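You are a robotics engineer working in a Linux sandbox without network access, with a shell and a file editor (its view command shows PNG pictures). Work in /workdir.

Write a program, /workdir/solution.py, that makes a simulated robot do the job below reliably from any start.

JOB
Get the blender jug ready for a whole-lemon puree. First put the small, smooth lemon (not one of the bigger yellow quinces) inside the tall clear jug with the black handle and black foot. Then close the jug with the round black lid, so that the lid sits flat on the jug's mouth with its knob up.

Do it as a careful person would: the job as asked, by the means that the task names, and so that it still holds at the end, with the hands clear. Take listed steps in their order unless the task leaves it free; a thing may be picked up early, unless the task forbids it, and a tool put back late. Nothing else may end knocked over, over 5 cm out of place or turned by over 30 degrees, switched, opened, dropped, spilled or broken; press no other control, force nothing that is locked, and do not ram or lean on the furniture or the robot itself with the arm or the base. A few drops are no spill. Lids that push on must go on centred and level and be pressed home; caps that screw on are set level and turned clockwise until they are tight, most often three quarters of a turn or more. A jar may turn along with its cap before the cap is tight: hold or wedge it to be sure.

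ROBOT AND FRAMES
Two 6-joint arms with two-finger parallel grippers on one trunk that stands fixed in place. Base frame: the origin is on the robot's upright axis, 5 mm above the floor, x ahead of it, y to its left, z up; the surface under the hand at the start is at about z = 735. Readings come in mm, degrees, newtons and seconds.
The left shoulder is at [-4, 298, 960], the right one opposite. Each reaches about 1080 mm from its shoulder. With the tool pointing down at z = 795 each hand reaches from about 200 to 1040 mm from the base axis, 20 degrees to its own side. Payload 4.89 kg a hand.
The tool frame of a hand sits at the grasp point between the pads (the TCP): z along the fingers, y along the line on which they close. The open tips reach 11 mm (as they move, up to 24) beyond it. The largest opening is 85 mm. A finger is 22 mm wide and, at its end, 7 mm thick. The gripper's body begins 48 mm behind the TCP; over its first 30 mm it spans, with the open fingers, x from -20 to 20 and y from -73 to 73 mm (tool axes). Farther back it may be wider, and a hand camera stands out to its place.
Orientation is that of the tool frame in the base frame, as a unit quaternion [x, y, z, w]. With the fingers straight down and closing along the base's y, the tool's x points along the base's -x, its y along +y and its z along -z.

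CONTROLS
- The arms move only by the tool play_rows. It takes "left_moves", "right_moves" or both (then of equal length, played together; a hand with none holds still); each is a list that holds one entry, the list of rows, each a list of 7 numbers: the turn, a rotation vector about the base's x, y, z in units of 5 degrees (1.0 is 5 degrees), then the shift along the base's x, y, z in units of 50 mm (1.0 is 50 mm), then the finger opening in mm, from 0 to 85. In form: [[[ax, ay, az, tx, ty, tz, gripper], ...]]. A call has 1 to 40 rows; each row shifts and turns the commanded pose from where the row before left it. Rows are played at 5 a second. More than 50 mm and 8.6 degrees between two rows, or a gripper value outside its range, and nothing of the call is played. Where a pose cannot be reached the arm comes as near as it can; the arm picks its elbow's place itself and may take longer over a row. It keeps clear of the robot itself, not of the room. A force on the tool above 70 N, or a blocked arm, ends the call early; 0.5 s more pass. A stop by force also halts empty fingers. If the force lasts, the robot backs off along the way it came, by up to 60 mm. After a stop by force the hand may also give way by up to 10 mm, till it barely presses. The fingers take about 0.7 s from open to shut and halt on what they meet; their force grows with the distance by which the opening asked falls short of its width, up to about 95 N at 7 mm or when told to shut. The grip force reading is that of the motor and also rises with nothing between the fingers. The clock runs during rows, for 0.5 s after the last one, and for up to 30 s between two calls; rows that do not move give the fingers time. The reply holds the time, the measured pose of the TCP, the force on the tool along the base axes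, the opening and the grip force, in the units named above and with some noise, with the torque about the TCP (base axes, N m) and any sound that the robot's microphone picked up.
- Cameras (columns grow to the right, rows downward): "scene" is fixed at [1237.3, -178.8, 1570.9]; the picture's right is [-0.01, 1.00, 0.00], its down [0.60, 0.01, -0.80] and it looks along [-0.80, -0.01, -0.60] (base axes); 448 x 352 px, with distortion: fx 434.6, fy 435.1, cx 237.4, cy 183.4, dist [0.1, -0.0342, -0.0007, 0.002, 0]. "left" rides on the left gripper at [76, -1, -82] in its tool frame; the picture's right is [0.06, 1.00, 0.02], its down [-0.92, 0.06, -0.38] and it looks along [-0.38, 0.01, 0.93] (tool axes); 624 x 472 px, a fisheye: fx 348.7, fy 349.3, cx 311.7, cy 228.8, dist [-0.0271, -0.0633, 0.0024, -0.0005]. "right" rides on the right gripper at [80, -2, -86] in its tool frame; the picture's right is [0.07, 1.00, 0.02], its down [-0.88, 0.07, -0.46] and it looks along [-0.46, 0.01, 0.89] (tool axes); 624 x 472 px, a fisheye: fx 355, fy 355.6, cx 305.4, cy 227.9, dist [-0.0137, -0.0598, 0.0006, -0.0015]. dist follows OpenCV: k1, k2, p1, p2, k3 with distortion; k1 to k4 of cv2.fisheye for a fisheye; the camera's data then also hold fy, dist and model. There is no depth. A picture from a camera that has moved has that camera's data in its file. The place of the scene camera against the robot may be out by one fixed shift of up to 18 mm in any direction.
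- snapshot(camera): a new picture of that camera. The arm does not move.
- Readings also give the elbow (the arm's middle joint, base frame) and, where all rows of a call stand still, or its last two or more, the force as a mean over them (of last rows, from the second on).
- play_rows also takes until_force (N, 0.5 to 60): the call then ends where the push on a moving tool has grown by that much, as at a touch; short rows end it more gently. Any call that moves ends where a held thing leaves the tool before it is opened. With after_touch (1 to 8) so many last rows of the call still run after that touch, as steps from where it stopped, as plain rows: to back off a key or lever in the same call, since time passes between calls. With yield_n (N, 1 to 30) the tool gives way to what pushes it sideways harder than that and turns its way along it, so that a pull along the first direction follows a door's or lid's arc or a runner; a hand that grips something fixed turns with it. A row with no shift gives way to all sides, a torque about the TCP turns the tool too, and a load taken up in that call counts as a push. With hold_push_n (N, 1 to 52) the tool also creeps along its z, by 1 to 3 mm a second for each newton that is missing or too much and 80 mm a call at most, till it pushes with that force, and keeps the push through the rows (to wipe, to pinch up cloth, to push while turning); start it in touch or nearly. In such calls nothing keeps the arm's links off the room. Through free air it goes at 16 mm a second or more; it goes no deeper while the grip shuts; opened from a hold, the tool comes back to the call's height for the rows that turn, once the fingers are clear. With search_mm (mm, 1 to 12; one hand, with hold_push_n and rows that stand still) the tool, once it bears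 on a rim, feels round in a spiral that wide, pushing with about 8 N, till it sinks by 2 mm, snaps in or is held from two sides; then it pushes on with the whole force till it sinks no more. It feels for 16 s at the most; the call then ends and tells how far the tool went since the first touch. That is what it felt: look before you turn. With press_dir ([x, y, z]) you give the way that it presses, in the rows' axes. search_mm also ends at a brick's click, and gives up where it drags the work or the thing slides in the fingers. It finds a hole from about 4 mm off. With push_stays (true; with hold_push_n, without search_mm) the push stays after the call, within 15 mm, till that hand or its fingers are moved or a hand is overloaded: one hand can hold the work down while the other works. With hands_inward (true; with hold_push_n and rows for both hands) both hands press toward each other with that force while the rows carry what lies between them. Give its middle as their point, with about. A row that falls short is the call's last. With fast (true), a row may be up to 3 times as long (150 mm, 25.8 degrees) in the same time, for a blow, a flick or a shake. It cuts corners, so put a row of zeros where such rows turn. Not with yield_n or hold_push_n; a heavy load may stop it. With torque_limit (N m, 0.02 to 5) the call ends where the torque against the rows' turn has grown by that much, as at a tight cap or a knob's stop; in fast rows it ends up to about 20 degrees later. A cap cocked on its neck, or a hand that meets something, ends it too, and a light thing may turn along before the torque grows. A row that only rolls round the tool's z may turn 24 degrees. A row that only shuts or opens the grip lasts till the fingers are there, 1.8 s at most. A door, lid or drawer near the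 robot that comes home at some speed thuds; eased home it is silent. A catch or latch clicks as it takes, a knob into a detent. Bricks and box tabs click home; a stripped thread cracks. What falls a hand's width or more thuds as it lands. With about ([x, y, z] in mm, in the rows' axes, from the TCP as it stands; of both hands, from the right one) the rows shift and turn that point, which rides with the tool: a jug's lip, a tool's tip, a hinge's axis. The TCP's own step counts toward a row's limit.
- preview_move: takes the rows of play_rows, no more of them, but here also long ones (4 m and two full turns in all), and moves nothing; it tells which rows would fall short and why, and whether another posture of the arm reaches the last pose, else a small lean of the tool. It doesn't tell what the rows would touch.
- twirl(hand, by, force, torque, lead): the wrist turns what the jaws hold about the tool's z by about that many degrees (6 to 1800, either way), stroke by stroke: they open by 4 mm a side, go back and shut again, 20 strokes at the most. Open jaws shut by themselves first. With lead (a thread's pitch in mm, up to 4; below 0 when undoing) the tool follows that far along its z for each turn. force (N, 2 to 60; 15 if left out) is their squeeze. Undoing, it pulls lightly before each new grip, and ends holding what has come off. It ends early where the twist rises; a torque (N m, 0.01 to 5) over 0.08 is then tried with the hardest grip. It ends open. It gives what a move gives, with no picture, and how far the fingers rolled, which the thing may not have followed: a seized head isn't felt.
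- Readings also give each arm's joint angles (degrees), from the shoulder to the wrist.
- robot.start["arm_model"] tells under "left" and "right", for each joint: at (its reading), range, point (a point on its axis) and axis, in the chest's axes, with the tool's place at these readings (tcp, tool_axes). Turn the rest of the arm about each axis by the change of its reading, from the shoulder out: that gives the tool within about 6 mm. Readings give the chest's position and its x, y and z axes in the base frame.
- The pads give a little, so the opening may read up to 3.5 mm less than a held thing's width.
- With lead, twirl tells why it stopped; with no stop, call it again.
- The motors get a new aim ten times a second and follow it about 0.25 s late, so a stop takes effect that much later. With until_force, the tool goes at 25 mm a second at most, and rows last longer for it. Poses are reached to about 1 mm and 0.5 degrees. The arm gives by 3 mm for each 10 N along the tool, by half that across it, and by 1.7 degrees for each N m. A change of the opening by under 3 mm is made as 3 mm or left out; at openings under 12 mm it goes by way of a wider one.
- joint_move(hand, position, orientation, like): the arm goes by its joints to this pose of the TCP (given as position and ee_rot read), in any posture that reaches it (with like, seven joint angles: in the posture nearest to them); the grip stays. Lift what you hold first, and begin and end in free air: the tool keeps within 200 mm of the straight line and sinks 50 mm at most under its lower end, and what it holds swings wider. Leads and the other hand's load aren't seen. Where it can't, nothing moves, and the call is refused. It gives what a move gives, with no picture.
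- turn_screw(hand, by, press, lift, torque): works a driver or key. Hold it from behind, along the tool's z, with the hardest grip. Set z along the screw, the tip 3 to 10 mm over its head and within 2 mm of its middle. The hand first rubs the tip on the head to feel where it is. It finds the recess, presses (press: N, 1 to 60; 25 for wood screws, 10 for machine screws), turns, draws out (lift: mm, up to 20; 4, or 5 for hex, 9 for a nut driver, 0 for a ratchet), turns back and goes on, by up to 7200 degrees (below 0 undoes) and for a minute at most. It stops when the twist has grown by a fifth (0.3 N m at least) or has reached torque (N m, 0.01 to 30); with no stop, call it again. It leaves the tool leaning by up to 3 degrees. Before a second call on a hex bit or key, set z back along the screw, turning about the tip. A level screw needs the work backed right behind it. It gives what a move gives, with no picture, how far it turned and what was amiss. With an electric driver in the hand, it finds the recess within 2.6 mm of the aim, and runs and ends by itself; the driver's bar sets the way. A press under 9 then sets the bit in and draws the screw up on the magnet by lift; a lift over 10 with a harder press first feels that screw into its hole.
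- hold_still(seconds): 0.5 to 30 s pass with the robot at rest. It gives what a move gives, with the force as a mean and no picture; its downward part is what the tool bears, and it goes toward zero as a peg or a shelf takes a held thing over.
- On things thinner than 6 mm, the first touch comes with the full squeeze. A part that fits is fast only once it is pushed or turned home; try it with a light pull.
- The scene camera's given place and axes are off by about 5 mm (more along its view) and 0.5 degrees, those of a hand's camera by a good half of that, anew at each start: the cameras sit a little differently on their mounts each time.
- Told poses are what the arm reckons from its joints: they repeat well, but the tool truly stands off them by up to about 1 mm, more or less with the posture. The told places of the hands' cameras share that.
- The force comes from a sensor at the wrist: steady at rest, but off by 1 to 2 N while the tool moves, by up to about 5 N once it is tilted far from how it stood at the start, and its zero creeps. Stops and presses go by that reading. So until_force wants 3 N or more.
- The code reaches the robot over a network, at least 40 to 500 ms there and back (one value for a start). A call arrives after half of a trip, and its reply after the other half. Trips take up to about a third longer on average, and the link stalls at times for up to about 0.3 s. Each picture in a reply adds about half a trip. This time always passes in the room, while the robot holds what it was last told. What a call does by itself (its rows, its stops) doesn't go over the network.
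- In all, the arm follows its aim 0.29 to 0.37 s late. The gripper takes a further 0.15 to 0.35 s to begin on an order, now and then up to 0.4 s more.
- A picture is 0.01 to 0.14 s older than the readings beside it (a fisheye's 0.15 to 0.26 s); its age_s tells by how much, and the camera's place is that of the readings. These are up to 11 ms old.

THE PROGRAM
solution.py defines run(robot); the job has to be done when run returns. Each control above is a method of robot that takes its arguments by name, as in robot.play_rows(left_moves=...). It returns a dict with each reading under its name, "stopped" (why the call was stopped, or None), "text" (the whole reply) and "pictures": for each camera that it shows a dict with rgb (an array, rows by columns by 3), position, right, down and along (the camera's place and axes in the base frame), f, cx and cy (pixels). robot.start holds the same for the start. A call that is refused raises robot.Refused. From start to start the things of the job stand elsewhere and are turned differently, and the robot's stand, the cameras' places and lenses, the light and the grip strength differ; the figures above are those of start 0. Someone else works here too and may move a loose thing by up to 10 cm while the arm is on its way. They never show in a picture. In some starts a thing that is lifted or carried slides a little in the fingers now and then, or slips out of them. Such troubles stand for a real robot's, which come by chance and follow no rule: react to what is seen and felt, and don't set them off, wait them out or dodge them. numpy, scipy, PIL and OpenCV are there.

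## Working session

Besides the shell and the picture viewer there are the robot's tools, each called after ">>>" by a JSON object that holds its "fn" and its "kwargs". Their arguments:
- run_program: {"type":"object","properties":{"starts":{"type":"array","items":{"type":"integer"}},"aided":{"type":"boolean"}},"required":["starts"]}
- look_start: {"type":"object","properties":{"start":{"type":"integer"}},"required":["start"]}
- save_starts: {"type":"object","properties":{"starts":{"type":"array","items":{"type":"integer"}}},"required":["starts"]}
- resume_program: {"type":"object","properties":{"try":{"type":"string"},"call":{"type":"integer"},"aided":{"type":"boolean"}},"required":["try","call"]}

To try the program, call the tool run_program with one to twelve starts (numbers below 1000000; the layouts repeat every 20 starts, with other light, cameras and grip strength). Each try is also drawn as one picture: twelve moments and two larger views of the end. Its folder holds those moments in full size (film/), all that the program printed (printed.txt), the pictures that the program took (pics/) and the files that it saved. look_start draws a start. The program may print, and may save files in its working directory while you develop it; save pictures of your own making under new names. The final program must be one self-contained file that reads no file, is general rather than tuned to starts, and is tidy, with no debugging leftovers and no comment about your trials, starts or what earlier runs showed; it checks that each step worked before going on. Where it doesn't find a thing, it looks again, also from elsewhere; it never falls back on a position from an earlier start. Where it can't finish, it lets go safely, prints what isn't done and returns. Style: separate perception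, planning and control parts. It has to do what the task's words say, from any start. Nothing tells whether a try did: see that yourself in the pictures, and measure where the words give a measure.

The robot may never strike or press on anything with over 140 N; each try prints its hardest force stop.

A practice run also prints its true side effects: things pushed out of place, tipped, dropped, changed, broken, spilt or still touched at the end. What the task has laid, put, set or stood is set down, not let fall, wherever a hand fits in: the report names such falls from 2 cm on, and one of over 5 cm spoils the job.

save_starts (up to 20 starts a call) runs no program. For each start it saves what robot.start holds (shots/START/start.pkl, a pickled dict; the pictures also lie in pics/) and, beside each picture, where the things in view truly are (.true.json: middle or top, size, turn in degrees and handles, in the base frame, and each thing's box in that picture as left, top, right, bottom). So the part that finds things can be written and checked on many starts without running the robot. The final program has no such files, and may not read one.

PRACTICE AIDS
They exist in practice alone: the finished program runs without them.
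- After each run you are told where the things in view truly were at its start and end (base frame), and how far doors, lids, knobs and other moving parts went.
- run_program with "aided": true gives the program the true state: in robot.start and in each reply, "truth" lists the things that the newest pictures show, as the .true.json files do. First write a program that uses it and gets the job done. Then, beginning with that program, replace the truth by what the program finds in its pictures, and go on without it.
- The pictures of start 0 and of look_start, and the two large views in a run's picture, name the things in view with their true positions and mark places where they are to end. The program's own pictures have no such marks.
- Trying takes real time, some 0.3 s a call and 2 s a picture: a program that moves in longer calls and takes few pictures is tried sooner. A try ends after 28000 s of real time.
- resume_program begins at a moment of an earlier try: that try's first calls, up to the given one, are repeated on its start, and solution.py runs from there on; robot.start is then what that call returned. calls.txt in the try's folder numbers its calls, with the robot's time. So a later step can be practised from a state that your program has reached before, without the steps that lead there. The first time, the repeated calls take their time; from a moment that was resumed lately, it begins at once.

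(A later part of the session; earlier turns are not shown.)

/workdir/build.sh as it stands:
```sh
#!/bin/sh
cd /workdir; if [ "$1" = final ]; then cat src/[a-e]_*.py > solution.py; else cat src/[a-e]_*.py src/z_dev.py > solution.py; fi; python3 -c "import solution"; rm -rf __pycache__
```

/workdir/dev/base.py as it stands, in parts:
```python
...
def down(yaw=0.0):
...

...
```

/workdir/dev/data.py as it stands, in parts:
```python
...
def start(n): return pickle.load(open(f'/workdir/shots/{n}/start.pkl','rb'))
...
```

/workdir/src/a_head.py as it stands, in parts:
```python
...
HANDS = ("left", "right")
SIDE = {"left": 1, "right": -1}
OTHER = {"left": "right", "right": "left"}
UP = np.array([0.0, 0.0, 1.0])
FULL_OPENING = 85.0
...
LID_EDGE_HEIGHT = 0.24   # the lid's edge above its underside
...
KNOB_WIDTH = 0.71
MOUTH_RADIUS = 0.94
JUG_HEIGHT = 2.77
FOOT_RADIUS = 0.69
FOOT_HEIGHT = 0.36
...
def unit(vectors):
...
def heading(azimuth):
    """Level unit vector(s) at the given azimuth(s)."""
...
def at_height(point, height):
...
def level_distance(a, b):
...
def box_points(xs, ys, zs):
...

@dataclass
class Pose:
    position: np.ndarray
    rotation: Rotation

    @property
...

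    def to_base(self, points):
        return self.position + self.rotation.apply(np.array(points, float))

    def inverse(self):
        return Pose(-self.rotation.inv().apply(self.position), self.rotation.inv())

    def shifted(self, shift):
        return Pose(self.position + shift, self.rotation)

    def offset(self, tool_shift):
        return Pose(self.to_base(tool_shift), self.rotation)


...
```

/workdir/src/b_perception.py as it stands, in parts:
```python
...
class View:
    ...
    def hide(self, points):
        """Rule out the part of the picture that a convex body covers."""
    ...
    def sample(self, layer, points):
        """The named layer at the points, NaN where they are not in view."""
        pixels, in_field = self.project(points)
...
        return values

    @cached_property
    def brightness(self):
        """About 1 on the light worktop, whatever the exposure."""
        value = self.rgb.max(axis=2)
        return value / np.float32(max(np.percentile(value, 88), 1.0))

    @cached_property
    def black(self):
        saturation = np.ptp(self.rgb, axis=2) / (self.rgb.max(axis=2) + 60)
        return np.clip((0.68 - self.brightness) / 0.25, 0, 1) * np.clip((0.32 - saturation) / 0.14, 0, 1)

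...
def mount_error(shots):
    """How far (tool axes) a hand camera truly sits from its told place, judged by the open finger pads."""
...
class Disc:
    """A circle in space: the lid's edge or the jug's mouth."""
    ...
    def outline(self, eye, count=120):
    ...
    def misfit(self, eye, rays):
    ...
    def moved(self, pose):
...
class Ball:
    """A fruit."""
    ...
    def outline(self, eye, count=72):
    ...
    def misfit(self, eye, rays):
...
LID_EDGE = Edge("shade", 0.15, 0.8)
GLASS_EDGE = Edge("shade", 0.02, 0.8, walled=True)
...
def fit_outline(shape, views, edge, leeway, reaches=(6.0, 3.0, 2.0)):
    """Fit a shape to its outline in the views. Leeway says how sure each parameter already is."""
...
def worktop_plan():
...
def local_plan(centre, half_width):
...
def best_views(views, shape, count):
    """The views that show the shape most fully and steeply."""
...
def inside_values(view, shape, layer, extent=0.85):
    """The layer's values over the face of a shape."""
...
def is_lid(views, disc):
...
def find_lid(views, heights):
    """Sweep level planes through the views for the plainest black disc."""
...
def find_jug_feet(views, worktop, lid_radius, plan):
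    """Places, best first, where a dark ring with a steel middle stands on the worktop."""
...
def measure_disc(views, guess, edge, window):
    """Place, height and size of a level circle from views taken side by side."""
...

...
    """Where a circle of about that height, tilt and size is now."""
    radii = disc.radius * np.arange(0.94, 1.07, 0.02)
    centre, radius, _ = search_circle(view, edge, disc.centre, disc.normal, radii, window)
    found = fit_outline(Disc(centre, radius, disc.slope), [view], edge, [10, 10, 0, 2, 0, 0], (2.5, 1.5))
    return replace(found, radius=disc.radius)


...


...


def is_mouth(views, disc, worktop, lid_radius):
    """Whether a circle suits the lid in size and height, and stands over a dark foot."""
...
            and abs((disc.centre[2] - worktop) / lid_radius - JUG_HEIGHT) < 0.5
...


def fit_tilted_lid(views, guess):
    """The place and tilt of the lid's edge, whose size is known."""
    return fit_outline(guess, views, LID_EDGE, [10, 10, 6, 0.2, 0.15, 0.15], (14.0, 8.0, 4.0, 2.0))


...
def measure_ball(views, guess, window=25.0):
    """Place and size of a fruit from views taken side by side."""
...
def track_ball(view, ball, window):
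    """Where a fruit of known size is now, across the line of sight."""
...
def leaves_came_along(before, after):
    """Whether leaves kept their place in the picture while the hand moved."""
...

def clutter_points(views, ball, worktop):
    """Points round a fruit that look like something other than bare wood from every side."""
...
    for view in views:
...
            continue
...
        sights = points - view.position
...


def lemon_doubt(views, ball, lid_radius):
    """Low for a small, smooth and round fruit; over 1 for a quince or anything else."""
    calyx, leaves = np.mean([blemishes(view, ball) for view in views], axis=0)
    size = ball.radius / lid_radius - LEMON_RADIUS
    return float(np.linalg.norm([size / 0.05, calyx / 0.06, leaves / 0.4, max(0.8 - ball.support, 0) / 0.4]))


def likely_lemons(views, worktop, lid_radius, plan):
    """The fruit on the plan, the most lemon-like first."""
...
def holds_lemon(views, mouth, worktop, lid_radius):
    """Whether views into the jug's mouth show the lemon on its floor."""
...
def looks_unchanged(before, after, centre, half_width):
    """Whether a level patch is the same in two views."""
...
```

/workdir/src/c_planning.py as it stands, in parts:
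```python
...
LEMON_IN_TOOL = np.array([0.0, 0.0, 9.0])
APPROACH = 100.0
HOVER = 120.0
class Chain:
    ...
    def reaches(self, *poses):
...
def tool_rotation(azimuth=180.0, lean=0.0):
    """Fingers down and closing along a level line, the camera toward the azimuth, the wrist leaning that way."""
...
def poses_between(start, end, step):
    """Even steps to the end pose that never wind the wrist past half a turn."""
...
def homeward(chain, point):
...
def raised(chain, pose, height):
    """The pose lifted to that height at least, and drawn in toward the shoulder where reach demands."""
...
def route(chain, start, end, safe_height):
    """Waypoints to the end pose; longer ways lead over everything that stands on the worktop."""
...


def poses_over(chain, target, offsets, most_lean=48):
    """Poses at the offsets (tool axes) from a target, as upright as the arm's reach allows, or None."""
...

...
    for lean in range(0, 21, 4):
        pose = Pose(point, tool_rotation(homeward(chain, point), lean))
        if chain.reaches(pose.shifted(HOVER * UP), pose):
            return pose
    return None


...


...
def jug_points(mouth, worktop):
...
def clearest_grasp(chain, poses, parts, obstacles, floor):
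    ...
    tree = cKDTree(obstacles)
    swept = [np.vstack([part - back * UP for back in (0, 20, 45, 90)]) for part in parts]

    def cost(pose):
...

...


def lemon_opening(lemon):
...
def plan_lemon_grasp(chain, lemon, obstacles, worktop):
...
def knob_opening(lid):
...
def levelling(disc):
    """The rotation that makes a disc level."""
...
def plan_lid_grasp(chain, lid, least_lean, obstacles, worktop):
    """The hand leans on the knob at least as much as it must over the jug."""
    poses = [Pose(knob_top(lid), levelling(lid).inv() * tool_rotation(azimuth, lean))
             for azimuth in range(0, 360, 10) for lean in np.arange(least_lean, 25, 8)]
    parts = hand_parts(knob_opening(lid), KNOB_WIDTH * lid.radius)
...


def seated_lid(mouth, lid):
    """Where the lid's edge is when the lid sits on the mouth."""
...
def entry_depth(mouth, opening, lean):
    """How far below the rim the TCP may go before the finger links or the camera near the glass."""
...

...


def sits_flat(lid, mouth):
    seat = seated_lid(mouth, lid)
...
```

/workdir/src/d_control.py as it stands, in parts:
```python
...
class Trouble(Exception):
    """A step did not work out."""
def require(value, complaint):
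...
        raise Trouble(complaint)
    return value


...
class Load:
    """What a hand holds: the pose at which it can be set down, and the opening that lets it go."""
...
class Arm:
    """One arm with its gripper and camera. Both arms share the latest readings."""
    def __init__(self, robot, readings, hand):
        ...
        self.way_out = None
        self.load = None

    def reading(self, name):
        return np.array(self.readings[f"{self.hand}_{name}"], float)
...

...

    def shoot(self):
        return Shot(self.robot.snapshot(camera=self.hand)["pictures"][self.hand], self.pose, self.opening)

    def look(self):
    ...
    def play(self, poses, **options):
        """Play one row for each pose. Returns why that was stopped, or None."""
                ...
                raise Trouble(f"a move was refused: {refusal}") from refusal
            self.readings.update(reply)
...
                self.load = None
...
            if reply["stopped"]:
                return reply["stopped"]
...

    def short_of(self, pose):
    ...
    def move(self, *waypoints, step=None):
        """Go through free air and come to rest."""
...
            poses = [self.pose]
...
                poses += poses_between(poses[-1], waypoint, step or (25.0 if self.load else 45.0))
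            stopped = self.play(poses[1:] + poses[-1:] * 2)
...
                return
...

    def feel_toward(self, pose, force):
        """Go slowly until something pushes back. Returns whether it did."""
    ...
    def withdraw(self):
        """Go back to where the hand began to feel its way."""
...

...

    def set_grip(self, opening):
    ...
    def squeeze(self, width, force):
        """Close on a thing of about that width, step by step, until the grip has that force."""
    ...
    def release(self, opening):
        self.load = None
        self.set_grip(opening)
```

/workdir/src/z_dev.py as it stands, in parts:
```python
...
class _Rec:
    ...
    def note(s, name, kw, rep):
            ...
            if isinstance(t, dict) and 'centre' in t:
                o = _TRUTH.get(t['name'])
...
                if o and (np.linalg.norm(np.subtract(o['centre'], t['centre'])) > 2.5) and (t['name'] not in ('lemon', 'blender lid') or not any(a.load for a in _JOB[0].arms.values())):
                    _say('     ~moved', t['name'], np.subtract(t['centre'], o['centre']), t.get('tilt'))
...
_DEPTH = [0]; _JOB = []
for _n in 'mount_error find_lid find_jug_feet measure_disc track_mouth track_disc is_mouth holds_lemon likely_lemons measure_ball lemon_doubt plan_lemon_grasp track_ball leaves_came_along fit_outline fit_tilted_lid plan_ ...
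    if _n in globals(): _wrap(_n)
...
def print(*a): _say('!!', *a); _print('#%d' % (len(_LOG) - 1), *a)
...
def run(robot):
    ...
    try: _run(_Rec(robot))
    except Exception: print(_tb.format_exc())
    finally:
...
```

View /workdir/v/a.jpg

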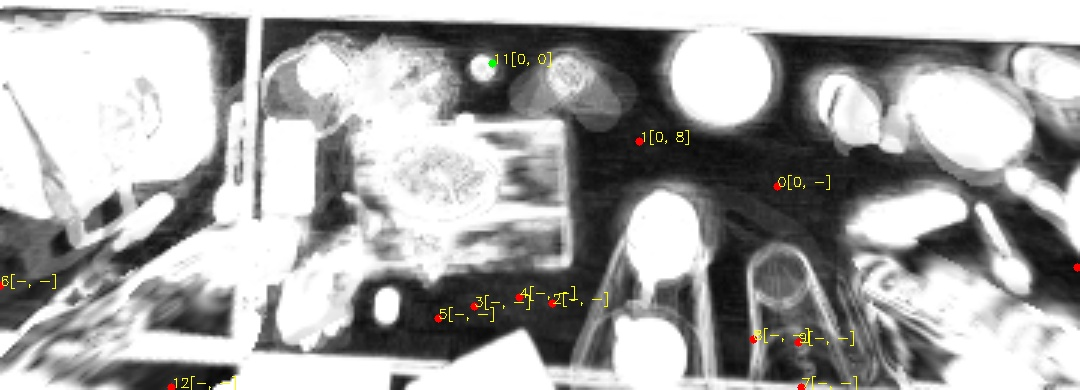

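```bash
cd /workdir && python3 - <<'E'
p='src/b_perception.py'; s=open(p).read()
a=s.index('''
    @cached_property
    def cluttered'''); b=s.index('''

@dataclass
class Shot''')
s=s[:a]+s[b:]
s=s[:s.index('def free_spots')]
s=s.replace('''        shape = pixels.shape[:-1]
        pixels = pixels.astype(np.float32).reshape(-1, shape[-1], 2)
        image = getattr(self, layer)
        values = cv2.remap(image, pixels, None, cv2.INTER_LINEAR, borderMode=cv2.BORDER_REPLICATE)
        values = values.reshape(shape + image.shape[2:])
        usable = cv2.remap(self.usable, pixels, None, cv2.INTER_NEAREST).reshape(shape)
        values[(usable == 0) | ~in_field] = np.nan
        return values
''','''        places = [pixels[..., 1], pixels[..., 0]]
        values = ndimage.map_coordinates(getattr(self, layer), places, order=1, mode="nearest")
        values[(ndimage.map_coordinates(self.usable, places, order=0) == 0) | ~in_field] = np.nan
        return values
''')
a=s.index('def is_mouth'); b=s.index('def fit_tilted_lid')
s=s[:a]+'''def foot_share(views, mouth, worktop):
    """How much of a dark foot shows straight under a mouth."""
    size = mouth.radius / MOUTH_RADIUS
    foot = Disc(at_height(mouth.centre, worktop + FOOT_HEIGHT * size), 0.85 * FOOT_RADIUS * size)
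    return np.mean([view.sample("brightness", foot.outline(view.position)[0]) < 0.6 for view in views])


def track_mouth(views, mouth, worktop):
    """Where the jug's mouth is now, if it stands within a hand's width of where it was."""
    shifts = [np.zeros(3), *(80 * heading(np.arange(0.0, 360.0, 45.0)))]
    found = [track_disc(view, replace(mouth, centre=mouth.centre + shift), GLASS_EDGE, 48.0)
             for view in views for shift in shifts]
    return max(found, key=lambda disc: disc.support + min(foot_share(views, disc, worktop), 0.6))


def is_mouth(views, disc, worktop, lid_radius):
    """Whether a circle suits the lid in size and height, and stands over a dark foot."""
    return (disc.support > 0.45 and abs(disc.radius / lid_radius - MOUTH_RADIUS) < 0.08
            and abs((disc.centre[2] - worktop) / lid_radius - JUG_HEIGHT) < 0.5
            and foot_share(views, disc, worktop) > 0.35)


'''+s[b:]
s=s.replace("def track_disc(view, disc, edge, window=130.0):","def track_disc(view, disc, edge, window):")
a=s.index('def clutter_points'); b=s.index('def lemon_doubt')
s=s[:a]+'''def clutter_points(views, ball, worktop):
    """Points round a fruit that look like something other than bare wood from every side."""
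    steps = np.arange(-200.0, 201.0, 4.0)
    points = box_points(steps, steps, np.arange(16.0, 130.0, 4.0)) + at_height(ball.centre, worktop)
    floor = box_points(steps, steps, [0]) + at_height(ball.centre, worktop)
    points = points[np.linalg.norm(points - ball.centre, axis=1) > ball.radius]
    votes = np.zeros(len(points))
    for view in views:
        if np.isnan(view.sample("yellow", floor)).all():
            continue
        yellow, bright = (view.sample(layer, points) - np.nanmedian(view.sample(layer, floor))
                          for layer in ("yellow", "brightness"))
        leafy = view.sample("green", points) > 0.03
        odd = (np.abs(yellow) > 0.3) | (bright < -0.45) | leafy
        sights = points - view.position
        on_fruit = (ball.misfit(view.position, unit(sights)) < 3) & ~leafy
        behind = np.linalg.norm(sights, axis=1) > np.linalg.norm(ball.centre - view.position)
        kept = np.isnan(yellow) | np.where(on_fruit, behind, odd)
        points, votes = points[kept], (votes + (odd & ~on_fruit))[kept]
    return points[votes >= 3]


'''+s[b:]
open(p,'w').write(s)

p='src/c_planning.py'; s=open(p).read()
s=s.replace('''    if level_distance(start.position, end.position) < 135:
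        return [end]
    return [raised(chain, start, safe_height), raised(chain, end, safe_height), end]
''','''    far = level_distance(start.position, end.position) > 135
    height = safe_height if far else min(safe_height, max(start.position[2], end.position[2]))
    return [raised(chain, start, height), raised(chain, end, height), end]
''')
s=s.replace('''def watch_pose(chain, hand, foot, height):
    """A pose beside the jug, out of the other hand's way, from which the camera sees its foot."""
    place = at_height(foot, height) + [-60, 290 * SIDE[hand], 0]
    return raised(chain, Pose(place, tool_rotation(120 * SIDE[hand], 8)), height)
''','''def pose_aside(chain, hand, things, height):
    """A pose over the worktop, out of the other hand's way to the things, with the first of them in view."""
    side = SIDE[hand]
    place = np.array([things[0][0] - 40, side * (max(side * thing[1] for thing in things) + 310), height])
    return raised(chain, Pose(place, tool_rotation(120 * side, 8)), height)
''')
s=s.replace("for back in (0, 20, 45)","for back in (0, 20, 45, 90)")
s=s.replace('''def sits_flat''','''def handover_poses(giver, height):
    """The giver's and the taker's pose on the lemon: they face each other, their closing lines crossed."""
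    side, place = SIDE[giver], np.array([640.0, 0.0, height])
    rotations = tool_rotation(-90 * side, -66), Rotation.from_euler("x", 66 * side, degrees=True) * tool_rotation()
    return [Pose(place, rotation).offset(-LEMON_IN_TOOL) for rotation in rotations]


def sits_flat''')
open(p,'w').write(s)

p='src/d_control.py'; s=open(p).read()
s=s.replace('''    if value is None or value is False or value is np.False_:
        raise''','''    if not value:
        raise''')
s=s.replace('''        poses = [self.pose]
        for waypoint in waypoints:
            poses += poses_between(poses[-1], waypoint, step or (25.0 if self.load else 45.0))
        stopped = self.play(poses[1:] + poses[-1:] * 2)
        require(not stopped, f"the {self.hand} arm was stopped: {stopped}")
        require(self.short_of(poses[-1]) < 8, f"the {self.hand} arm fell short of its aim")
''','''        for remaining in (waypoints, waypoints[-1:]):
            poses = [self.pose]
            for waypoint in remaining:
                poses += poses_between(poses[-1], waypoint, step or (25.0 if self.load else 45.0))
            stopped = self.play(poses[1:] + poses[-1:] * 2)
            require(not stopped, f"the {self.hand} arm was {stopped}")
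            if self.short_of(waypoints[-1]) < 3:
                return
        require(self.short_of(waypoints[-1]) < 8, f"the {self.hand} arm fell short of its aim")
''')
s=s.replace('''            self.readings.update(reply)
''','''            self.readings.update(reply)
            if self.load and not self.grips():
                self.load = None
                raise Trouble(f"the {self.hand} hand has lost what it held")
''')
s=s.replace('''    def shoot(self):''','''    def grips(self):
        return self.opening > 25 and self.reading("finger_force") > 6

    def shoot(self):''')
s=s.replace('''        self.set_grip(opening)
        self.load = None
''','''        self.load = None
        self.set_grip(opening)
''')
s=s.replace('''        self.play([self.pose] * 8, hold_push_n=force, press_dir=[0, 0, -1])
''','''        """Press, then ease off again. Given search_mm, the tool first feels round for a seat."""
        self.play([self.pose] * 8, hold_push_n=force, press_dir=[0, 0, -1], **options)
        self.play([self.pose.shifted(0.25 * force * UP)] * 3)
''').replace("def press_down(self, force):","def press_down(self, force, **options):")
open(p,'w').write(s)

p='src/c_planning.py'; s=open(p).read()
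a=s.index('def lean_over'); b=s.index('def pose_aside')
s=s[:a]+'''def pose_down_on(chain, point):
    """The most upright pose in which the arm comes straight down on a point, or None."""
    for lean in range(0, 21, 4):
        pose = Pose(point, tool_rotation(homeward(chain, point), lean))
        if chain.reaches(pose.shifted(HOVER * UP), pose):
            return pose
    return None


'''+s[b:]
s=s.replace("for lean in range(least_lean, 25, 8)","for lean in np.arange(least_lean, 25, 8)")
open(p,'w').write(s)
p='src/a_head.py'; s=open(p).read()
s=s.replace('''    def to_base(self''','''    @property
    def lean(self):
        """How far the fingers point off straight down."""
        return float(np.degrees(np.arccos(np.clip(-self.rotation.as_matrix()[2, 2], -1, 1))))

    def to_base(self''')
open(p,'w').write(s)
E
cat > src/e_task.py <<'E'
# ----------------------------------------------------------------------------
# The job
# ----------------------------------------------------------------------------

ATTEMPTS = 10
# Where each hand looks from (ahead, and to its own side); one set after the other.
SURVEY_STATIONS = (((340, 200), (620, 260)),
                   ((420, 520), (660, 400), (580, 170), (300, 230)))
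# Where the tool stands, in its own axes, from a thing that it measures.
MOUTH_VIEWS = ((-38, -35, -140), (-38, 35, -140))
FRUIT_VIEWS = ((10, 90, -320), (10, -90, -320), (-100, 0, -320))
LID_VIEWS = ((20, -60, -310), (20, 60, -310))
SEATED_LID_VIEWS = ((0, -45, -120), (0, 45, -120))


class Job:
    def __init__(self, robot):
        readings = dict(robot.start)
        self.arms = {hand: Arm(robot, readings, hand) for hand in HANDS}
        self.survey_height = max(arm.pose.position[2] for arm in self.arms.values())
        self.safe_height = self.survey_height
        self.first_shots = {hand: Shot(robot.start["pictures"][hand], arm.pose, arm.opening)
                            for hand, arm in self.arms.items()}
        self.surveys = 0
        self.views = []
        self.worktop = self.mouth = self.lemon = self.lid = None
        self.lid_rest = self.lid_in_tool = None

    def persist(self, step):
        """Try a step until it has worked, with a new look round after each trouble."""
        for attempt in range(ATTEMPTS):
            try:
                if attempt or not self.views:
                    self.back_off()
                    self.survey()
                step()
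                return True
            except Trouble as trouble:
                print(f"Trouble: {trouble}.")
        return False

    def finish(self):
        """Set down whatever is still held, and leave the hands open and high up."""
        for _ in range(3):
            try:
                self.back_off()
                if self.laden_arm():
                    self.set_down(self.laden_arm())
                for arm in self.arms.values():
                    self.park(arm)
                return
            except Trouble as trouble:
                print(f"Trouble: {trouble}.")

    # Getting about

    def other(self, arm):
        return self.arms[OTHER[arm.hand]]

    def laden_arm(self):
        return next((arm for arm in self.arms.values() if arm.load), None)

    def choose_arm(self, *points):
        """The arm that best reaches the points, the first above all. The other one makes room."""
        def drawback(arm):
            return ([pose_down_on(arm.chain, point) is None for point in points],
                    level_distance(arm.chain.shoulder, points[0]))
        arm = min(self.arms.values(), key=drawback)
        self.park(self.other(arm))
        return arm

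    def travel(self, arm, pose):
        arm.move(*route(arm.chain, arm.pose, pose, self.safe_height))

    def park(self, arm):
        """Go to the arm's own side. A load stays over the worktop."""
        ahead = max(self.mouth.centre[0], 500.0) if arm.load else 380.0
        pose = raised(arm.chain, Pose(np.array([ahead, 480.0 * SIDE[arm.hand], 0.0]), tool_rotation()),
                      self.safe_height + 30)
        if arm.short_of(pose) > 10:
            self.travel(arm, pose)

    def back_off(self):
        for arm in self.arms.values():
            arm.withdraw()
        for arm in self.arms.values():
            if arm.load or SIDE[arm.hand] * arm.pose.position[1] < 80:
                self.park(arm)
            if not arm.load and arm.grip < FULL_OPENING:
                arm.set_grip(FULL_OPENING)

    def set_down(self, arm):
        if not arm.chain.reaches(arm.load.rest):
            arm = self.hand_over(arm)
        self.park(self.other(arm))
        self.travel(arm, arm.load.rest.offset([0, 0, -APPROACH]))
        arm.feel_toward(arm.load.rest.offset([0, 0, 8]), 4)
        arm.release(arm.load.release)
        arm.withdraw()

    # Looking

    def survey(self):
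        """Look over the worktop. The lid, being plainest, gives its height and the blender's size."""
        self.views = []
        for arm in (arm for arm in self.arms.values() if not arm.load):
            shots = []
            for ahead, aside in SURVEY_STATIONS[self.surveys % len(SURVEY_STATIONS)]:
                station = Pose(np.array([ahead, SIDE[arm.hand] * aside, 0.0]), tool_rotation())
                self.travel(arm, raised(arm.chain, station, self.survey_height))
                shots.append(arm.shoot())
            if arm.hand in self.first_shots:
                shots.append(self.first_shots.pop(arm.hand))
                arm.mount = mount_error(shots)
            self.views += [shot.view(arm.mount) for shot in shots]
        self.surveys += 1
        if self.laden_arm():
            return
        lid = find_lid(self.views, self.survey_height - np.arange(640, 300, -20))
        self.lid = require(lid or self.lid, "the lid is not in sight")
        if self.worktop is None:
            self.worktop = lid.centre[2] - LID_EDGE_HEIGHT * lid.radius
            self.safe_height = self.worktop + 355

    def look_over(self, arm, point, offsets):
        views = []
        for pose in require(poses_over(arm.chain, point, offsets), "a thing is too far off to look at"):
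            self.travel(arm, pose)
            views.append(arm.look())
            if arm.load:
                self.hide_lemon(arm, views[-1])
        return views

    def measure_mouth(self, arm, guess):
        """The jug's mouth near the guess, seen from right above, and these views; else None."""
        for _ in range(3):
            views = self.look_over(arm, guess.centre, MOUTH_VIEWS)
            near = track_mouth(views, guess, self.worktop)
            if level_distance(near.centre, guess.centre) < 20:
                mouth = measure_disc(views, near, GLASS_EDGE, 25.0)
                return (mouth, views) if is_mouth(views, mouth, self.worktop, self.lid.radius) else None
            if near.support < 0.35:
                break
            guess = near
        return None

    def locate_jug(self, arm=None):
        """Measure the jug's mouth anew. Returns whether the lemon lies in the jug."""
        height = self.worktop + JUG_HEIGHT * self.lid.radius
        guesses = [Disc(at_height(foot, height), MOUTH_RADIUS * self.lid.radius)
                   for foot, _ in find_jug_feet(self.views, self.worktop, self.lid.radius, worktop_plan())]
        for guess in ([self.mouth] if self.mouth else []) + guesses:
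            found = self.measure_mouth(arm or self.choose_arm(guess.centre), guess)
            if found:
                self.mouth, views = found
                return holds_lemon(views, self.mouth, self.worktop, self.lid.radius)
        raise Trouble("the jug is not in sight")

    def locate_lemon(self):
        """Find the lemon. Returns the arm that is to take it, and that arm's views of it."""
        guesses = likely_lemons(self.views, self.worktop, self.lid.radius, worktop_plan())[:3]
        for _ in range(5):
            guess = require(guesses, "the lemon is not in sight").pop(0)
            arm = self.choose_arm(guess.centre, self.mouth.centre)
            views = self.look_over(arm, guess.centre, FRUIT_VIEWS)
            for near in likely_lemons(views, self.worktop, self.lid.radius, local_plan(guess.centre, 170.0))[:1]:
                self.lemon = measure_ball(views, near)
                if level_distance(near.centre, guess.centre) > 50:
                    guesses.insert(0, near)
                elif lemon_doubt(views, self.lemon, self.lid.radius) < 1:
                    return arm, views
        raise Trouble("the lemon is not in sight")

    def measure_lid(self, arm):
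        for _ in range(3):
            guess = Disc(self.lid.centre, self.lid.radius)
            views = self.look_over(arm, guess.centre, SEATED_LID_VIEWS if self.covers_mouth(guess) else LID_VIEWS)
            near = track_disc(views[-1], guess, LID_EDGE, 130.0)
            lid = fit_outline(measure_disc(views, near, LID_EDGE, 25.0), views, LID_EDGE,
                              [10, 10, 10, 3, 0.15, 0.15], (8.0, 4.0, 2.0))
            require(is_lid(views, lid), "the lid is no longer where it was")
            self.lid = lid
            if level_distance(lid.centre, guess.centre) < 35:
                return
        raise Trouble("the lid keeps moving")

    def covers_mouth(self, lid):
        return np.linalg.norm(lid.centre - self.mouth.centre) < lid.radius

    def lemon_in_hand(self, arm, view):
        """The lemon as it sits between the fingers, or None."""
        seen = track_ball(view, Ball(arm.pose.to_base(LEMON_IN_TOOL), self.lemon.radius), 18.0)
        return seen if seen.support > 0.45 and inside_values(view, seen, "yellow").mean() > 0.4 else None

    def hide_lemon(self, arm, view):
        held = require(self.lemon_in_hand(arm, view), "the lemon is not to be seen in the fingers")
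        view.hide(held.outline(view.position)[0])

    # The lemon

    def fill_jug(self):
        if self.locate_jug():
            return
        arm = self.laden_arm() or self.take_lemon()
        if not pose_down_on(arm.chain, self.mouth.centre):
            arm = self.hand_over(arm)
        self.park(self.other(arm))
        self.lower_lemon(arm)
        require(self.locate_jug(arm), "the lemon is not in the jug")

    def take_lemon(self):
        arm, views = self.locate_lemon()
        lemon = self.lemon
        obstacles = np.vstack([clutter_points(views + best_views(self.views, lemon, 3), lemon, self.worktop),
                               jug_points(self.mouth, self.worktop)])
        grasp = require(plan_lemon_grasp(arm.chain, lemon, obstacles, self.worktop), "the lemon is out of reach")
        arm.set_grip(lemon_opening(lemon))
        self.travel(arm, grasp.offset([0, 0, -APPROACH]))
        seen = track_ball(arm.look(), lemon, 20.0)
        require(seen.support > 0.45 and np.linalg.norm(seen.centre - lemon.centre) < 10, "the lemon has moved")
        grasp = grasp.shifted(seen.centre - lemon.centre)
        arm.feel_toward(grasp, 6)
        require(arm.short_of(grasp) < 8, "something is in the fingers' way")
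        require(self.lemon_in_hand(arm, arm.look()), "the lemon is not between the fingers")
        arm.squeeze(2 * lemon.radius, 22)
        if not arm.grips():
            arm.release(lemon_opening(lemon))
            raise Trouble("the fingers missed the lemon")
        arm.load = Load(arm.pose, lemon_opening(lemon))
        before = arm.look()
        arm.move(arm.pose.offset([0, 0, -30]), step=6.0)
        if leaves_came_along(before, arm.look()):
            arm.feel_toward(arm.load.rest, 4)
            arm.release(arm.load.release)
            raise Trouble("a twig was caught with the lemon")
        arm.withdraw()
        return arm

    def hand_over(self, giver):
        """Pass the lemon to the other hand, which is returned."""
        taker, load = self.other(giver), giver.load
        offered, taking = handover_poses(giver.hand, self.safe_height + 20)
        self.park(taker)
        self.travel(giver, offered)
        held = require(self.lemon_in_hand(giver, giver.look()), "the lemon is not to be seen in the fingers")
        taking = Pose(held.centre, taking.rotation).offset(-LEMON_IN_TOOL)
        taker.set_grip(lemon_opening(held))
        self.travel(taker, taking.offset([0, 0, -APPROACH]))
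        taker.feel_toward(taking, 6)
        require(taker.short_of(taking) < 8, "the other hand did not get round the lemon")
        taker.squeeze(2 * held.radius, 22)
        if not taker.grips():
            taker.release(load.release)
            raise Trouble("the other hand missed the lemon")
        giver.release(load.release)
        taker.load, taker.way_out = load, None
        giver.way_out = giver.pose.offset([0, 0, -APPROACH])
        giver.withdraw()
        return taker

    def hover_over_jug(self, arm, height):
        """Hold the lemon over the mouth, following the jug if it has moved. Returns the pose at the rim."""
        for _ in range(3):
            at_rim = require(pose_down_on(arm.chain, self.mouth.centre), "the jug is out of reach")
            self.travel(arm, at_rim.shifted(height * UP))
            view = arm.look()
            self.hide_lemon(arm, view)
            seen = track_mouth([view], self.mouth, self.worktop)
            require(is_mouth([view], seen, self.worktop, self.lid.radius), "the jug is no longer under the hand")
            self.mouth = seen
            if level_distance(seen.centre, at_rim.position) < 6:
                return Pose(seen.centre, at_rim.rotation)
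        raise Trouble("the jug keeps moving")

    def lower_lemon(self, arm):
        """Take the lemon as deep into the mouth as the hand fits, and let go there."""
        self.hover_over_jug(arm, HOVER)
        at_rim = self.hover_over_jug(arm, 60.0)
        opening = arm.opening + 10
        if arm.feel_toward(at_rim.shifted(-entry_depth(self.mouth, opening, at_rim.lean) * UP), 4):
            require(arm.pose.position[2] < self.mouth.centre[2], "the lemon met something over the jug's mouth")
            arm.move(arm.pose.shifted(10 * UP))
        arm.release(opening)
        if self.lemon_in_hand(arm, arm.look()):
            arm.move(at_rim.shifted(10 * UP), step=8.0)
            arm.set_grip(FULL_OPENING)
        arm.withdraw()

    # The lid

    def close_jug(self):
        arm = self.laden_arm() or self.choose_arm(self.lid.centre, self.mouth.centre)
        watcher, reference = self.other(arm), None
        if not arm.load:
            self.measure_lid(arm)
            if sits_flat(self.lid, self.mouth):
                return
            if not self.covers_mouth(self.lid):
                reference = self.sight_jug(arm, watcher)
            self.take_lid(arm)
        if reference is None:
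            self.park(arm)
            reference = self.sight_jug(watcher, watcher)
        self.seat_lid(arm, reference)
        self.measure_lid(arm)
        require(sits_flat(self.lid, self.mouth), "the lid does not sit flat")

    def sight_jug(self, arm, watcher):
        """Measure the open mouth. As the lid will hide it, the watcher's view of the jug is returned."""
        require(self.locate_jug(arm), "the lemon is not in the jug")
        self.travel(watcher, pose_aside(watcher.chain, watcher.hand, [self.mouth.centre, self.lid.centre],
                                        self.safe_height))
        return watcher.look()

    def take_lid(self, arm):
        """Feel for the lid's face beside the knob, so that the pads cover the whole knob, and grip it."""
        lid = self.lid
        lean = require(pose_down_on(arm.chain, self.mouth.centre), "the jug is out of reach").lean
        grasp = require(plan_lid_grasp(arm.chain, lid, lean, jug_points(self.mouth, self.worktop), self.worktop),
                        "the lid is out of reach")
        arm.set_grip(knob_opening(lid))
        self.travel(arm, grasp.shifted(50 * lid.normal))
        self.lid = track_disc(arm.look(), lid, LID_EDGE, 20.0)
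        require(self.lid.support > 0.5 and level_distance(self.lid.centre, lid.centre) < 12, "the lid has moved")
        grasp = grasp.shifted(self.lid.centre - lid.centre)
        arm.move(grasp.shifted(35 * lid.normal))
        touched = arm.feel_toward(grasp.shifted(-12 * lid.normal), 4)
        require(touched and arm.short_of(grasp) < 12, "the finger tips did not come down beside the knob")
        arm.move(arm.pose.shifted(5 * lid.normal))
        if not self.covers_mouth(lid):
            self.lid_rest = arm.pose
        arm.set_grip(0)
        if abs(arm.opening - KNOB_WIDTH * lid.radius) > 12:
            arm.release(knob_opening(lid))
            raise Trouble("the fingers missed the knob")
        arm.load = Load(self.lid_rest, knob_opening(lid))
        self.lid_in_tool = self.lid.moved(arm.pose.inverse())
        arm.withdraw()

    def seating_pose(self, arm):
        """See how the lid sits in the fingers now. Returns the tool's pose that would seat it."""
        view = arm.look()
        held = fit_tilted_lid([view], self.lid_in_tool.moved(arm.pose))
        require(is_lid([view], held), "the lid is not to be seen in the fingers")
        self.lid_in_tool = held.moved(arm.pose.inverse())
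        centred = Pose(seated_lid(self.mouth, self.lid).centre, levelling(held) * arm.pose.rotation)
        return centred.offset(-self.lid_in_tool.centre)

    def seat_lid(self, arm, reference):
        rotation = tool_rotation(homeward(arm.chain, self.mouth.centre), arm.load.rest.lean)
        self.travel(arm, Pose(self.mouth.centre + 90 * UP, rotation))
        self.lid = seated_lid(self.mouth, self.lid)
        arm.move(self.seating_pose(arm).shifted(28 * UP), step=12.0)
        foot = at_height(self.mouth.centre, self.worktop + FOOT_HEIGHT * self.lid.radius)
        require(looks_unchanged(reference, self.other(arm).look(), foot, self.mouth.radius), "the jug has moved")
        seat = self.seating_pose(arm)
        arm.move(seat.shifted(22 * UP), step=5.0)
        require(arm.feel_toward(seat.shifted(-8 * UP), 5), "the lid met no jug")
        if arm.short_of(seat) > 5:
            arm.press_down(20, search_mm=8)
        else:
            arm.press_down(20)
        require(arm.pose.position[2] < seat.position[2] + 6, "the lid did not go into the mouth")
        arm.release(arm.load.release)
        arm.withdraw()


def run(robot):
    job = Job(robot)
    filled = job.persist(job.fill_jug)
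    closed = filled and job.persist(job.close_jug)
    job.finish()
    if closed:
        print("Done: the lemon is in the jug and the lid sits flat on its mouth.")
    elif filled:
        print("Not done: the lemon is in the jug, but the lid is not seated.")
    else:
        print("Not done: the lemon is not in the jug, and the jug is not closed.")
E
python3 - <<'E'
p='/workdir/src/z_dev.py'; s=open(p).read()
s=s.replace("""                o = _TRUTH.get(t['name'])
""","""                o = _TRUTH.get(t['name'])
                if o and o['size'] != t['size'] and np.linalg.norm(np.subtract(o['centre'], t['centre'])) > 150 and 'lemon' != t['name']: o = None
                if t['name'] in ('lid', 'jar lid', 'bottle cap', 'screw cap', 'wooden spoon', 'quince') and o and np.linalg.norm(np.subtract(o['centre'], t['centre'])) > 70: o = None
""").replace("measure_disc track_disc","measure_disc track_mouth track_disc")
open(p,'w').write(s)
E
./build.sh
```

```text
(no output)
```

>>> {"fn": "run_program", "kwargs": {"starts": [21,23,24,25], "aided": true}}

```text
start 21: the program ran to its end; ended at 5 s after 3 calls; force stops 0; side effects: none; picture: runs/012_start21/film.png
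truly, at the start (base frame, mm): lemon middle [983.0, -331.0, 759.0], turned -93.0 degrees; blender jug middle [904.0, 205.0, 834.0], turned 178.0 degrees; blender lid middle [668.0, 297.0, 748.0], turned 174.0 degrees; jar lid middle [672.0, 41.0, 845.0], turned -157.0 degrees; red rose middle [651.0, -208.0, 803.0], turned -93.0 degrees; pink rose middle [672.0, -172.0, 801.0], turned -93.0 degrees; evening primrose flower middle [700.0, -208.0, 798.0], turned -91.0 degrees; pink yarrow sprig middle [649.0, -255.0, 766.0], turned -93.0 degrees; open primrose flower middle [657.0, -354.0, 818.0], turned -93.0 degrees; short yarrow sprig middle [665.0, -197.0, 764.0], turned -93.0 degrees; white yarrow sprig middle [668.0, -273.0, 775.0], turned -91.0 degrees; mixing beaker middle [653.0, -349.0, 817.0], turned -155.0 degrees; mint sprig middle [737.0, -204.0, 768.0], turned -95.0 degrees; soap dispenser pump middle [704.0, 492.0, 882.0], slid to -0.0 (shut 0.0, open 13.0); patterned bowl middle [697.0, -234.0, 755.0], turned -93.0 degrees; marigold sprig middle [693.0, -271.0, 772.0], turned -92.0 degrees
truly, at the end (base frame, mm): lemon middle [983.0, -331.0, 759.0], turned -93.0 degrees; blender jug middle [904.0, 205.0, 834.0], turned 178.0 degrees; blender lid middle [668.0, 297.0, 748.0], turned 174.0 degrees; jar lid middle [672.0, 41.0, 845.0], turned -157.0 degrees; red rose middle [651.0, -208.0, 803.0], turned -93.0 degrees; pink rose middle [672.0, -172.0, 801.0], turned -93.0 degrees; soap dispenser pump middle [704.0, 492.0, 882.0], slid to -0.0 (shut 0.0, open 13.0); evening primrose flower middle [700.0, -208.0, 798.0], turned -91.0 degrees; pink yarrow sprig middle [649.0, -255.0, 766.0], turned -93.0 degrees; open primrose flower middle [657.0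, -354.0, 818.0], turned -93.0 degrees; short yarrow sprig middle [665.0, -197.0, 764.0], turned -93.0 degrees; white yarrow sprig middle [668.0, -273.0, 775.0], turned -91.0 degrees; mixing beaker middle [653.0, -349.0, 817.0], turned -155.0 degrees; mint sprig middle [737.0, -204.0, 768.0], turned -95.0 degrees; patterned bowl middle [697.0, -234.0, 755.0], turned -93.0 degrees; marigold sprig middle [693.0, -271.0, 772.0], turned -92.0 degrees
truly, parts that move: soap dispenser pump slides from 0 (shut) to 13 (open) mm: -0 at the start, -0 to -0 on the way, -0 at the end
#2 Traceback (most recent call last):
  File "solution.py", line 1397, in run
    try: _run(_Rec(robot))
         ~~~~^^^^^^^^^^^^^
  File "solution.py", line 1320, in run
    filled = job.persist(job.fill_jug)
  File "solution.py", line 985, in persist
    self.survey()
    ~~~~~~~~~~~^^
  File "solution.py", line 1060, in survey
    self.travel(arm, raised(arm.chain, station, self.survey_height))
    ~~~~~~~~~~~^^^^^^^^^^^^^^^^^^^^^^^^^^^^^^^^^^^^^^^^^^^^^^^^^^^^^
  File "solution.py", line 1023, in travel
    arm.move(*route(arm.chain, arm.pose, pose, self.safe_height))
    ~~~~~~~~^^^^^^^^^^^^^^^^^^^^^^^^^^^^^^^^^^^^^^^^^^^^^^^^^^^^^
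  File "solution.py", line 913, in move
    stopped = self.play(poses[1:] + poses[-1:] * 2)
  File "solution.py", line 893, in play
    reply = self.robot.play_rows(**{f"{self.hand}_moves": [rows[first:first + 40]]}, **options)
  File "solution.py", line 1357, in call
    rep = getattr(s.r, name)(**kw); s.note(name, kw, rep); return rep
                                    ~~~~~~^^^^^^^^^^^^^^^
  File "solution.py", line 1343, in note
    if o and o['size'] != t['size'] and np.linalg.norm(np.subtract(o['centre'], t['centre'])) > 150 and 'lemon' != t['name']: o = None
             ~^^^^^^^^
KeyError: 'size'

cpu 0

start 23: the program ran to its end; ended at 3 s after 1 calls; force stops 0; side effects: none; picture: runs/012_start23/film.png
truly, at the start (base frame, mm): lemon middle [681.0, -338.0, 741.0], turned -93.0 degrees; blender jug middle [479.0, 75.0, 809.0], turned -93.0 degrees; blender lid middle [491.0, 273.0, 732.0], turned -165.0 degrees; mallow flower middle [453.0, -217.0, 766.0], turned -92.0 degrees; pink rose middle [401.0, -198.0, 781.0], turned -93.0 degrees; evening primrose flower middle [426.0, -231.0, 777.0], turned -91.0 degrees; red rose middle [383.0, -231.0, 783.0], turned -93.0 degrees; oval grater middle [545.0, -194.0, 734.0], turned -105.0 degrees; mint sprig middle [459.0, -225.0, 751.0], turned -93.0 degrees; thyme sprig middle [475.0, -256.0, 746.0], turned -92.0 degrees; crumpled tissue middle [644.0, -214.0, 742.0]; lemon balm sprig middle [453.0, -259.0, 755.0], turned -92.0 degrees; short yarrow sprig middle [395.0, -220.0, 747.0], turned -93.0 degrees; clover sprig middle [397.0, -236.0, 741.0], turned -93.0 degrees; chopping board middle [586.0, -161.0, 719.0], turned -86.0 degrees; rosemary sprig middle [442.0, -283.0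, 748.0], turned -92.0 degrees
truly, at the end (base frame, mm): lemon middle [681.0, -338.0, 741.0], turned -93.0 degrees; blender jug middle [479.0, 75.0, 809.0], turned -93.0 degrees; blender lid middle [491.0, 273.0, 732.0], turned -165.0 degrees; mallow flower middle [453.0, -217.0, 766.0], turned -92.0 degrees; pink rose middle [401.0, -198.0, 781.0], turned -93.0 degrees; evening primrose flower middle [426.0, -231.0, 777.0], turned -91.0 degrees; red rose middle [383.0, -231.0, 783.0], turned -93.0 degrees; oval grater middle [545.0, -194.0, 734.0], turned -105.0 degrees; mint sprig middle [459.0, -225.0, 751.0], turned -93.0 degrees; thyme sprig middle [475.0, -256.0, 746.0], turned -92.0 degrees; crumpled tissue middle [644.0, -214.0, 742.0]; lemon balm sprig middle [453.0, -259.0, 755.0], turned -92.0 degrees; short yarrow sprig middle [395.0, -220.0, 747.0], turned -93.0 degrees; clover sprig middle [397.0, -236.0, 741.0], turned -93.0 degrees; chopping board middle [586.0, -161.0, 719.0], turned -86.0 degrees; rosemary sprig middle [442.0, -283.0, 748.0], turned -92.0 degrees
#0 Traceback (most recent call last):
  File "solution.py", line 1397, in run
    try: _run(_Rec(robot))
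         ~~~~^^^^^^^^^^^^^
  File "solution.py", line 1320, in run
    filled = job.persist(job.fill_jug)
  File "solution.py", line 985, in persist
    self.survey()
    ~~~~~~~~~~~^^
  File "solution.py", line 1060, in survey
    self.travel(arm, raised(arm.chain, station, self.survey_height))
    ~~~~~~~~~~~^^^^^^^^^^^^^^^^^^^^^^^^^^^^^^^^^^^^^^^^^^^^^^^^^^^^^
  File "solution.py", line 1023, in travel
    arm.move(*route(arm.chain, arm.pose, pose, self.safe_height))
    ~~~~~~~~^^^^^^^^^^^^^^^^^^^^^^^^^^^^^^^^^^^^^^^^^^^^^^^^^^^^^
  File "solution.py", line 913, in move
    stopped = self.play(poses[1:] + poses[-1:] * 2)
  File "solution.py", line 893, in play
    reply = self.robot.play_rows(**{f"{self.hand}_moves": [rows[first:first + 40]]}, **options)
  File "solution.py", line 1357, in call
    rep = getattr(s.r, name)(**kw); s.note(name, kw, rep); return rep
                                    ~~~~~~^^^^^^^^^^^^^^^
  File "solution.py", line 1343, in note
    if o and o['size'] != t['size'] and np.linalg.norm(np.subtract(o['centre'], t['centre'])) > 150 and 'lemon' != t['name']: o = None
             ~^^^^^^^^
KeyError: 'size'

cpu 0

start 24: the program ran to its end; ended at 5 s after 4 calls; force stops 0; side effects: none; picture: runs/012_start24/film.png
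truly, at the start (base frame, mm): lemon middle [790.0, -366.0, 856.0], turned -90.0 degrees; blender jug middle [513.0, 110.0, 934.0], turned -2.0 degrees; blender lid middle [459.0, 385.0, 845.0], turned 179.0 degrees; pink rose middle [463.0, -221.0, 901.0], turned -90.0 degrees; red rose middle [444.0, -259.0, 904.0], turned -90.0 degrees; evening primrose flower middle [494.0, -256.0, 897.0], turned -89.0 degrees; short yarrow sprig middle [457.0, -246.0, 862.0], turned -90.0 degrees; clover sprig middle [461.0, -264.0, 856.0], turned -90.0 degrees; mint sprig middle [532.0, -249.0, 866.0], turned -91.0 degrees; pink yarrow sprig middle [445.0, -307.0, 864.0], turned -90.0 degrees; bottle cap middle [450.0, -146.0, 834.0], turned -90.0 degrees; thyme sprig middle [551.0, -284.0, 861.0], turned -88.0 degrees; lemon balm sprig middle [526.0, -288.0, 872.0], turned -89.0 degrees; white yarrow sprig middle [465.0, -324.0, 873.0], turned -88.0 degrees; patterned bowl middle [493.0, -283.0, 853.0], turned -90.0 degrees; rosemary sprig middle [515.0, -316.0, 864.0], turned -89.0 degrees
truly, at the end (base frame, mm): lemon middle [790.0, -366.0, 856.0], turned -90.0 degrees; blender jug middle [513.0, 110.0, 934.0], turned -2.0 degrees; blender lid middle [459.0, 385.0, 845.0], turned 179.0 degrees; pink rose middle [463.0, -221.0, 901.0], turned -90.0 degrees; red rose middle [444.0, -259.0, 904.0], turned -90.0 degrees; evening primrose flower middle [494.0, -256.0, 897.0], turned -89.0 degrees; mallow flower middle [524.0, -240.0, 885.0], turned -90.0 degrees; short yarrow sprig middle [457.0, -246.0, 862.0], turned -90.0 degrees; clover sprig middle [461.0, -264.0, 856.0], turned -90.0 degrees; mint sprig middle [532.0, -249.0, 866.0], turned -91.0 degrees; body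 lotion pump bottle pump middle [825.0, 74.0, 1043.0], slid to -0.0 (shut 0.0, open 14.0); pink yarrow sprig middle [445.0, -307.0, 864.0], turned -90.0 degrees; bottle cap middle [450.0, -146.0, 834.0], turned -90.0 degrees; thyme sprig middle [551.0, -284.0, 861.0], turned -88.0 degrees; lemon balm sprig middle [526.0, -288.0, 872.0], turned -89.0 degrees; white yarrow sprig middle [465.0, -324.0, 873.0], turned -88.0 degrees
truly, parts that move: body lotion pump bottle pump slides from 0 (shut) to 14 (open) mm: -0 at the start, -0 to -0 on the way, -0 at the end
#3 Traceback (most recent call last):
  File "solution.py", line 1397, in run
    try: _run(_Rec(robot))
         ~~~~^^^^^^^^^^^^^
  File "solution.py", line 1320, in run
    filled = job.persist(job.fill_jug)
  File "solution.py", line 985, in persist
    self.survey()
    ~~~~~~~~~~~^^
  File "solution.py", line 1061, in survey
    shots.append(arm.shoot())
                 ~~~~~~~~~^^
  File "solution.py", line 881, in shoot
    return Shot(self.robot.snapshot(camera=self.hand)["pictures"][self.hand], self.pose, self.opening)
                ~~~~~~~~~~~~~~~~~~~^^^^^^^^^^^^^^^^^^
  File "solution.py", line 1357, in call
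    rep = getattr(s.r, name)(**kw); s.note(name, kw, rep); return rep
                                    ~~~~~~^^^^^^^^^^^^^^^
  File "solution.py", line 1343, in note
    if o and o['size'] != t['size'] and np.linalg.norm(np.subtract(o['centre'], t['centre'])) > 150 and 'lemon' != t['name']: o = None
             ~^^^^^^^^
KeyError: 'size'

cpu 0

start 25: the program ran to its end; ended at 35 s after 16 calls; force stops 0; side effects: none; picture: runs/012_start25/film.png
truly, at the start (base frame, mm): lemon middle [781.0, -448.0, 767.0], turned -91.0 degrees; blender jug middle [541.0, 14.0, 844.0], turned -91.0 degrees; blender lid middle [467.0, 221.0, 756.0], turned 57.0 degrees; pink rose middle [460.0, -298.0, 810.0], turned -91.0 degrees; evening primrose flower middle [490.0, -333.0, 807.0], turned -89.0 degrees; red rose middle [440.0, -335.0, 812.0], turned -91.0 degrees; short yarrow sprig middle [454.0, -323.0, 773.0], turned -91.0 degrees; mint sprig middle [528.0, -327.0, 776.0], turned -93.0 degrees; clover sprig middle [457.0, -341.0, 766.0], turned -91.0 degrees; thyme sprig middle [546.0, -362.0, 771.0], turned -90.0 degrees; pink yarrow sprig middle [440.0, -383.0, 774.0], turned -91.0 degrees; lemon balm sprig middle [521.0, -366.0, 782.0], turned -90.0 degrees; white yarrow sprig middle [459.0, -400.0, 783.0], turned -89.0 degrees; rosemary sprig middle [509.0, -393.0, 774.0], turned -90.0 degrees; open primrose flower middle [451.0, -482.0, 827.0], turned -91.0 degrees; rosebud sprig middle [505.0, -397.0, 782.0], turned -88.0 degrees
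truly, at the end (base frame, mm): lemon middle [781.0, -448.0, 767.0], turned -91.0 degrees; blender jug middle [541.0, 14.0, 844.0], turned -91.0 degrees; blender lid middle [467.0, 221.0, 756.0], turned 57.0 degrees; crumpled tissue middle [736.0, -310.0, 766.0]; plastic stopper middle [709.0, -372.0, 752.0], turned -91.0 degrees; loose thyme stalk middle [694.0, -424.0, 748.0], turned -91.0 degrees; mortar middle [459.0, 524.0, 780.0], turned -59.0 degrees; leafy quince middle [822.0, -485.0, 784.0], turned -91.0 degrees; bottle cap middle [886.0, -413.0, 744.0], turned 99.0 degrees; oval grater middle [623.0, -290.0, 757.0], turned -104.0 degrees; chopping board middle [669.0, -251.0, 741.0], turned -85.0 degrees; quince middle [740.0, -565.0, 770.0], turned -173.0 degrees; mallow flower middle [520.0, -319.0, 795.0], turned -90.0 degrees; jar lid middle [501.0, 646.0, 782.0], turned -78.0 degrees; evening primrose flower middle [490.0, -333.0, 807.0], turned -89.0 degrees; lemon balm sprig middle [521.0, -366.0, 782.0], turned -90.0 degrees
#15 Traceback (most recent call last):
  File "solution.py", line 1397, in run
    try: _run(_Rec(robot))
         ~~~~^^^^^^^^^^^^^
  File "solution.py", line 1320, in run
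    filled = job.persist(job.fill_jug)
  File "solution.py", line 986, in persist
    step()
    ~~~~^^
  File "solution.py", line 1154, in fill_jug
    arm = self.laden_arm() or self.take_lemon()
                              ~~~~~~~~~~~~~~~^^
  File "solution.py", line 1162, in take_lemon
    arm, views = self.locate_lemon()
                 ~~~~~~~~~~~~~~~~~^^
  File "solution.py", line 1115, in locate_lemon
    views = self.look_over(arm, guess.centre, FRUIT_VIEWS)
  File "solution.py", line 1079, in look_over
    views.append(arm.look())
                 ~~~~~~~~^^
  File "solution.py", line 884, in look
    return self.shoot().view(self.mount)
           ~~~~~~~~~~^^
  File "solution.py", line 881, in shoot
    return Shot(self.robot.snapshot(camera=self.hand)["pictures"][self.hand], self.pose, self.opening)
                ~~~~~~~~~~~~~~~~~~~^^^^^^^^^^^^^^^^^^
  File "solution.py", line 1357, in call
    rep = getattr(s.r, name)(**kw); s.note(name, kw, rep); return rep
                                    ~~~~~~^^^^^^^^^^^^^^^
  File "solution.py", line 1343, in note
    if o and o['size'] != t['size'] and np.linalg.norm(np.subtract(o['centre'], t['centre'])) > 150 and 'lemon' != t['name']: o = None
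             ~^^^^^^^^
KeyError: 'size'

cpu 8
```

```bash
cd /workdir && sed -i "/o\['size'\] != t\['size'\]/d; s/except Exception: print(_tb.format_exc())/except Exception: _say(_tb.format_exc()); _print('CRASH', _tb.format_exc()[-300:])/" src/z_dev.py && ./build.sh
```

```text
(no output)
```

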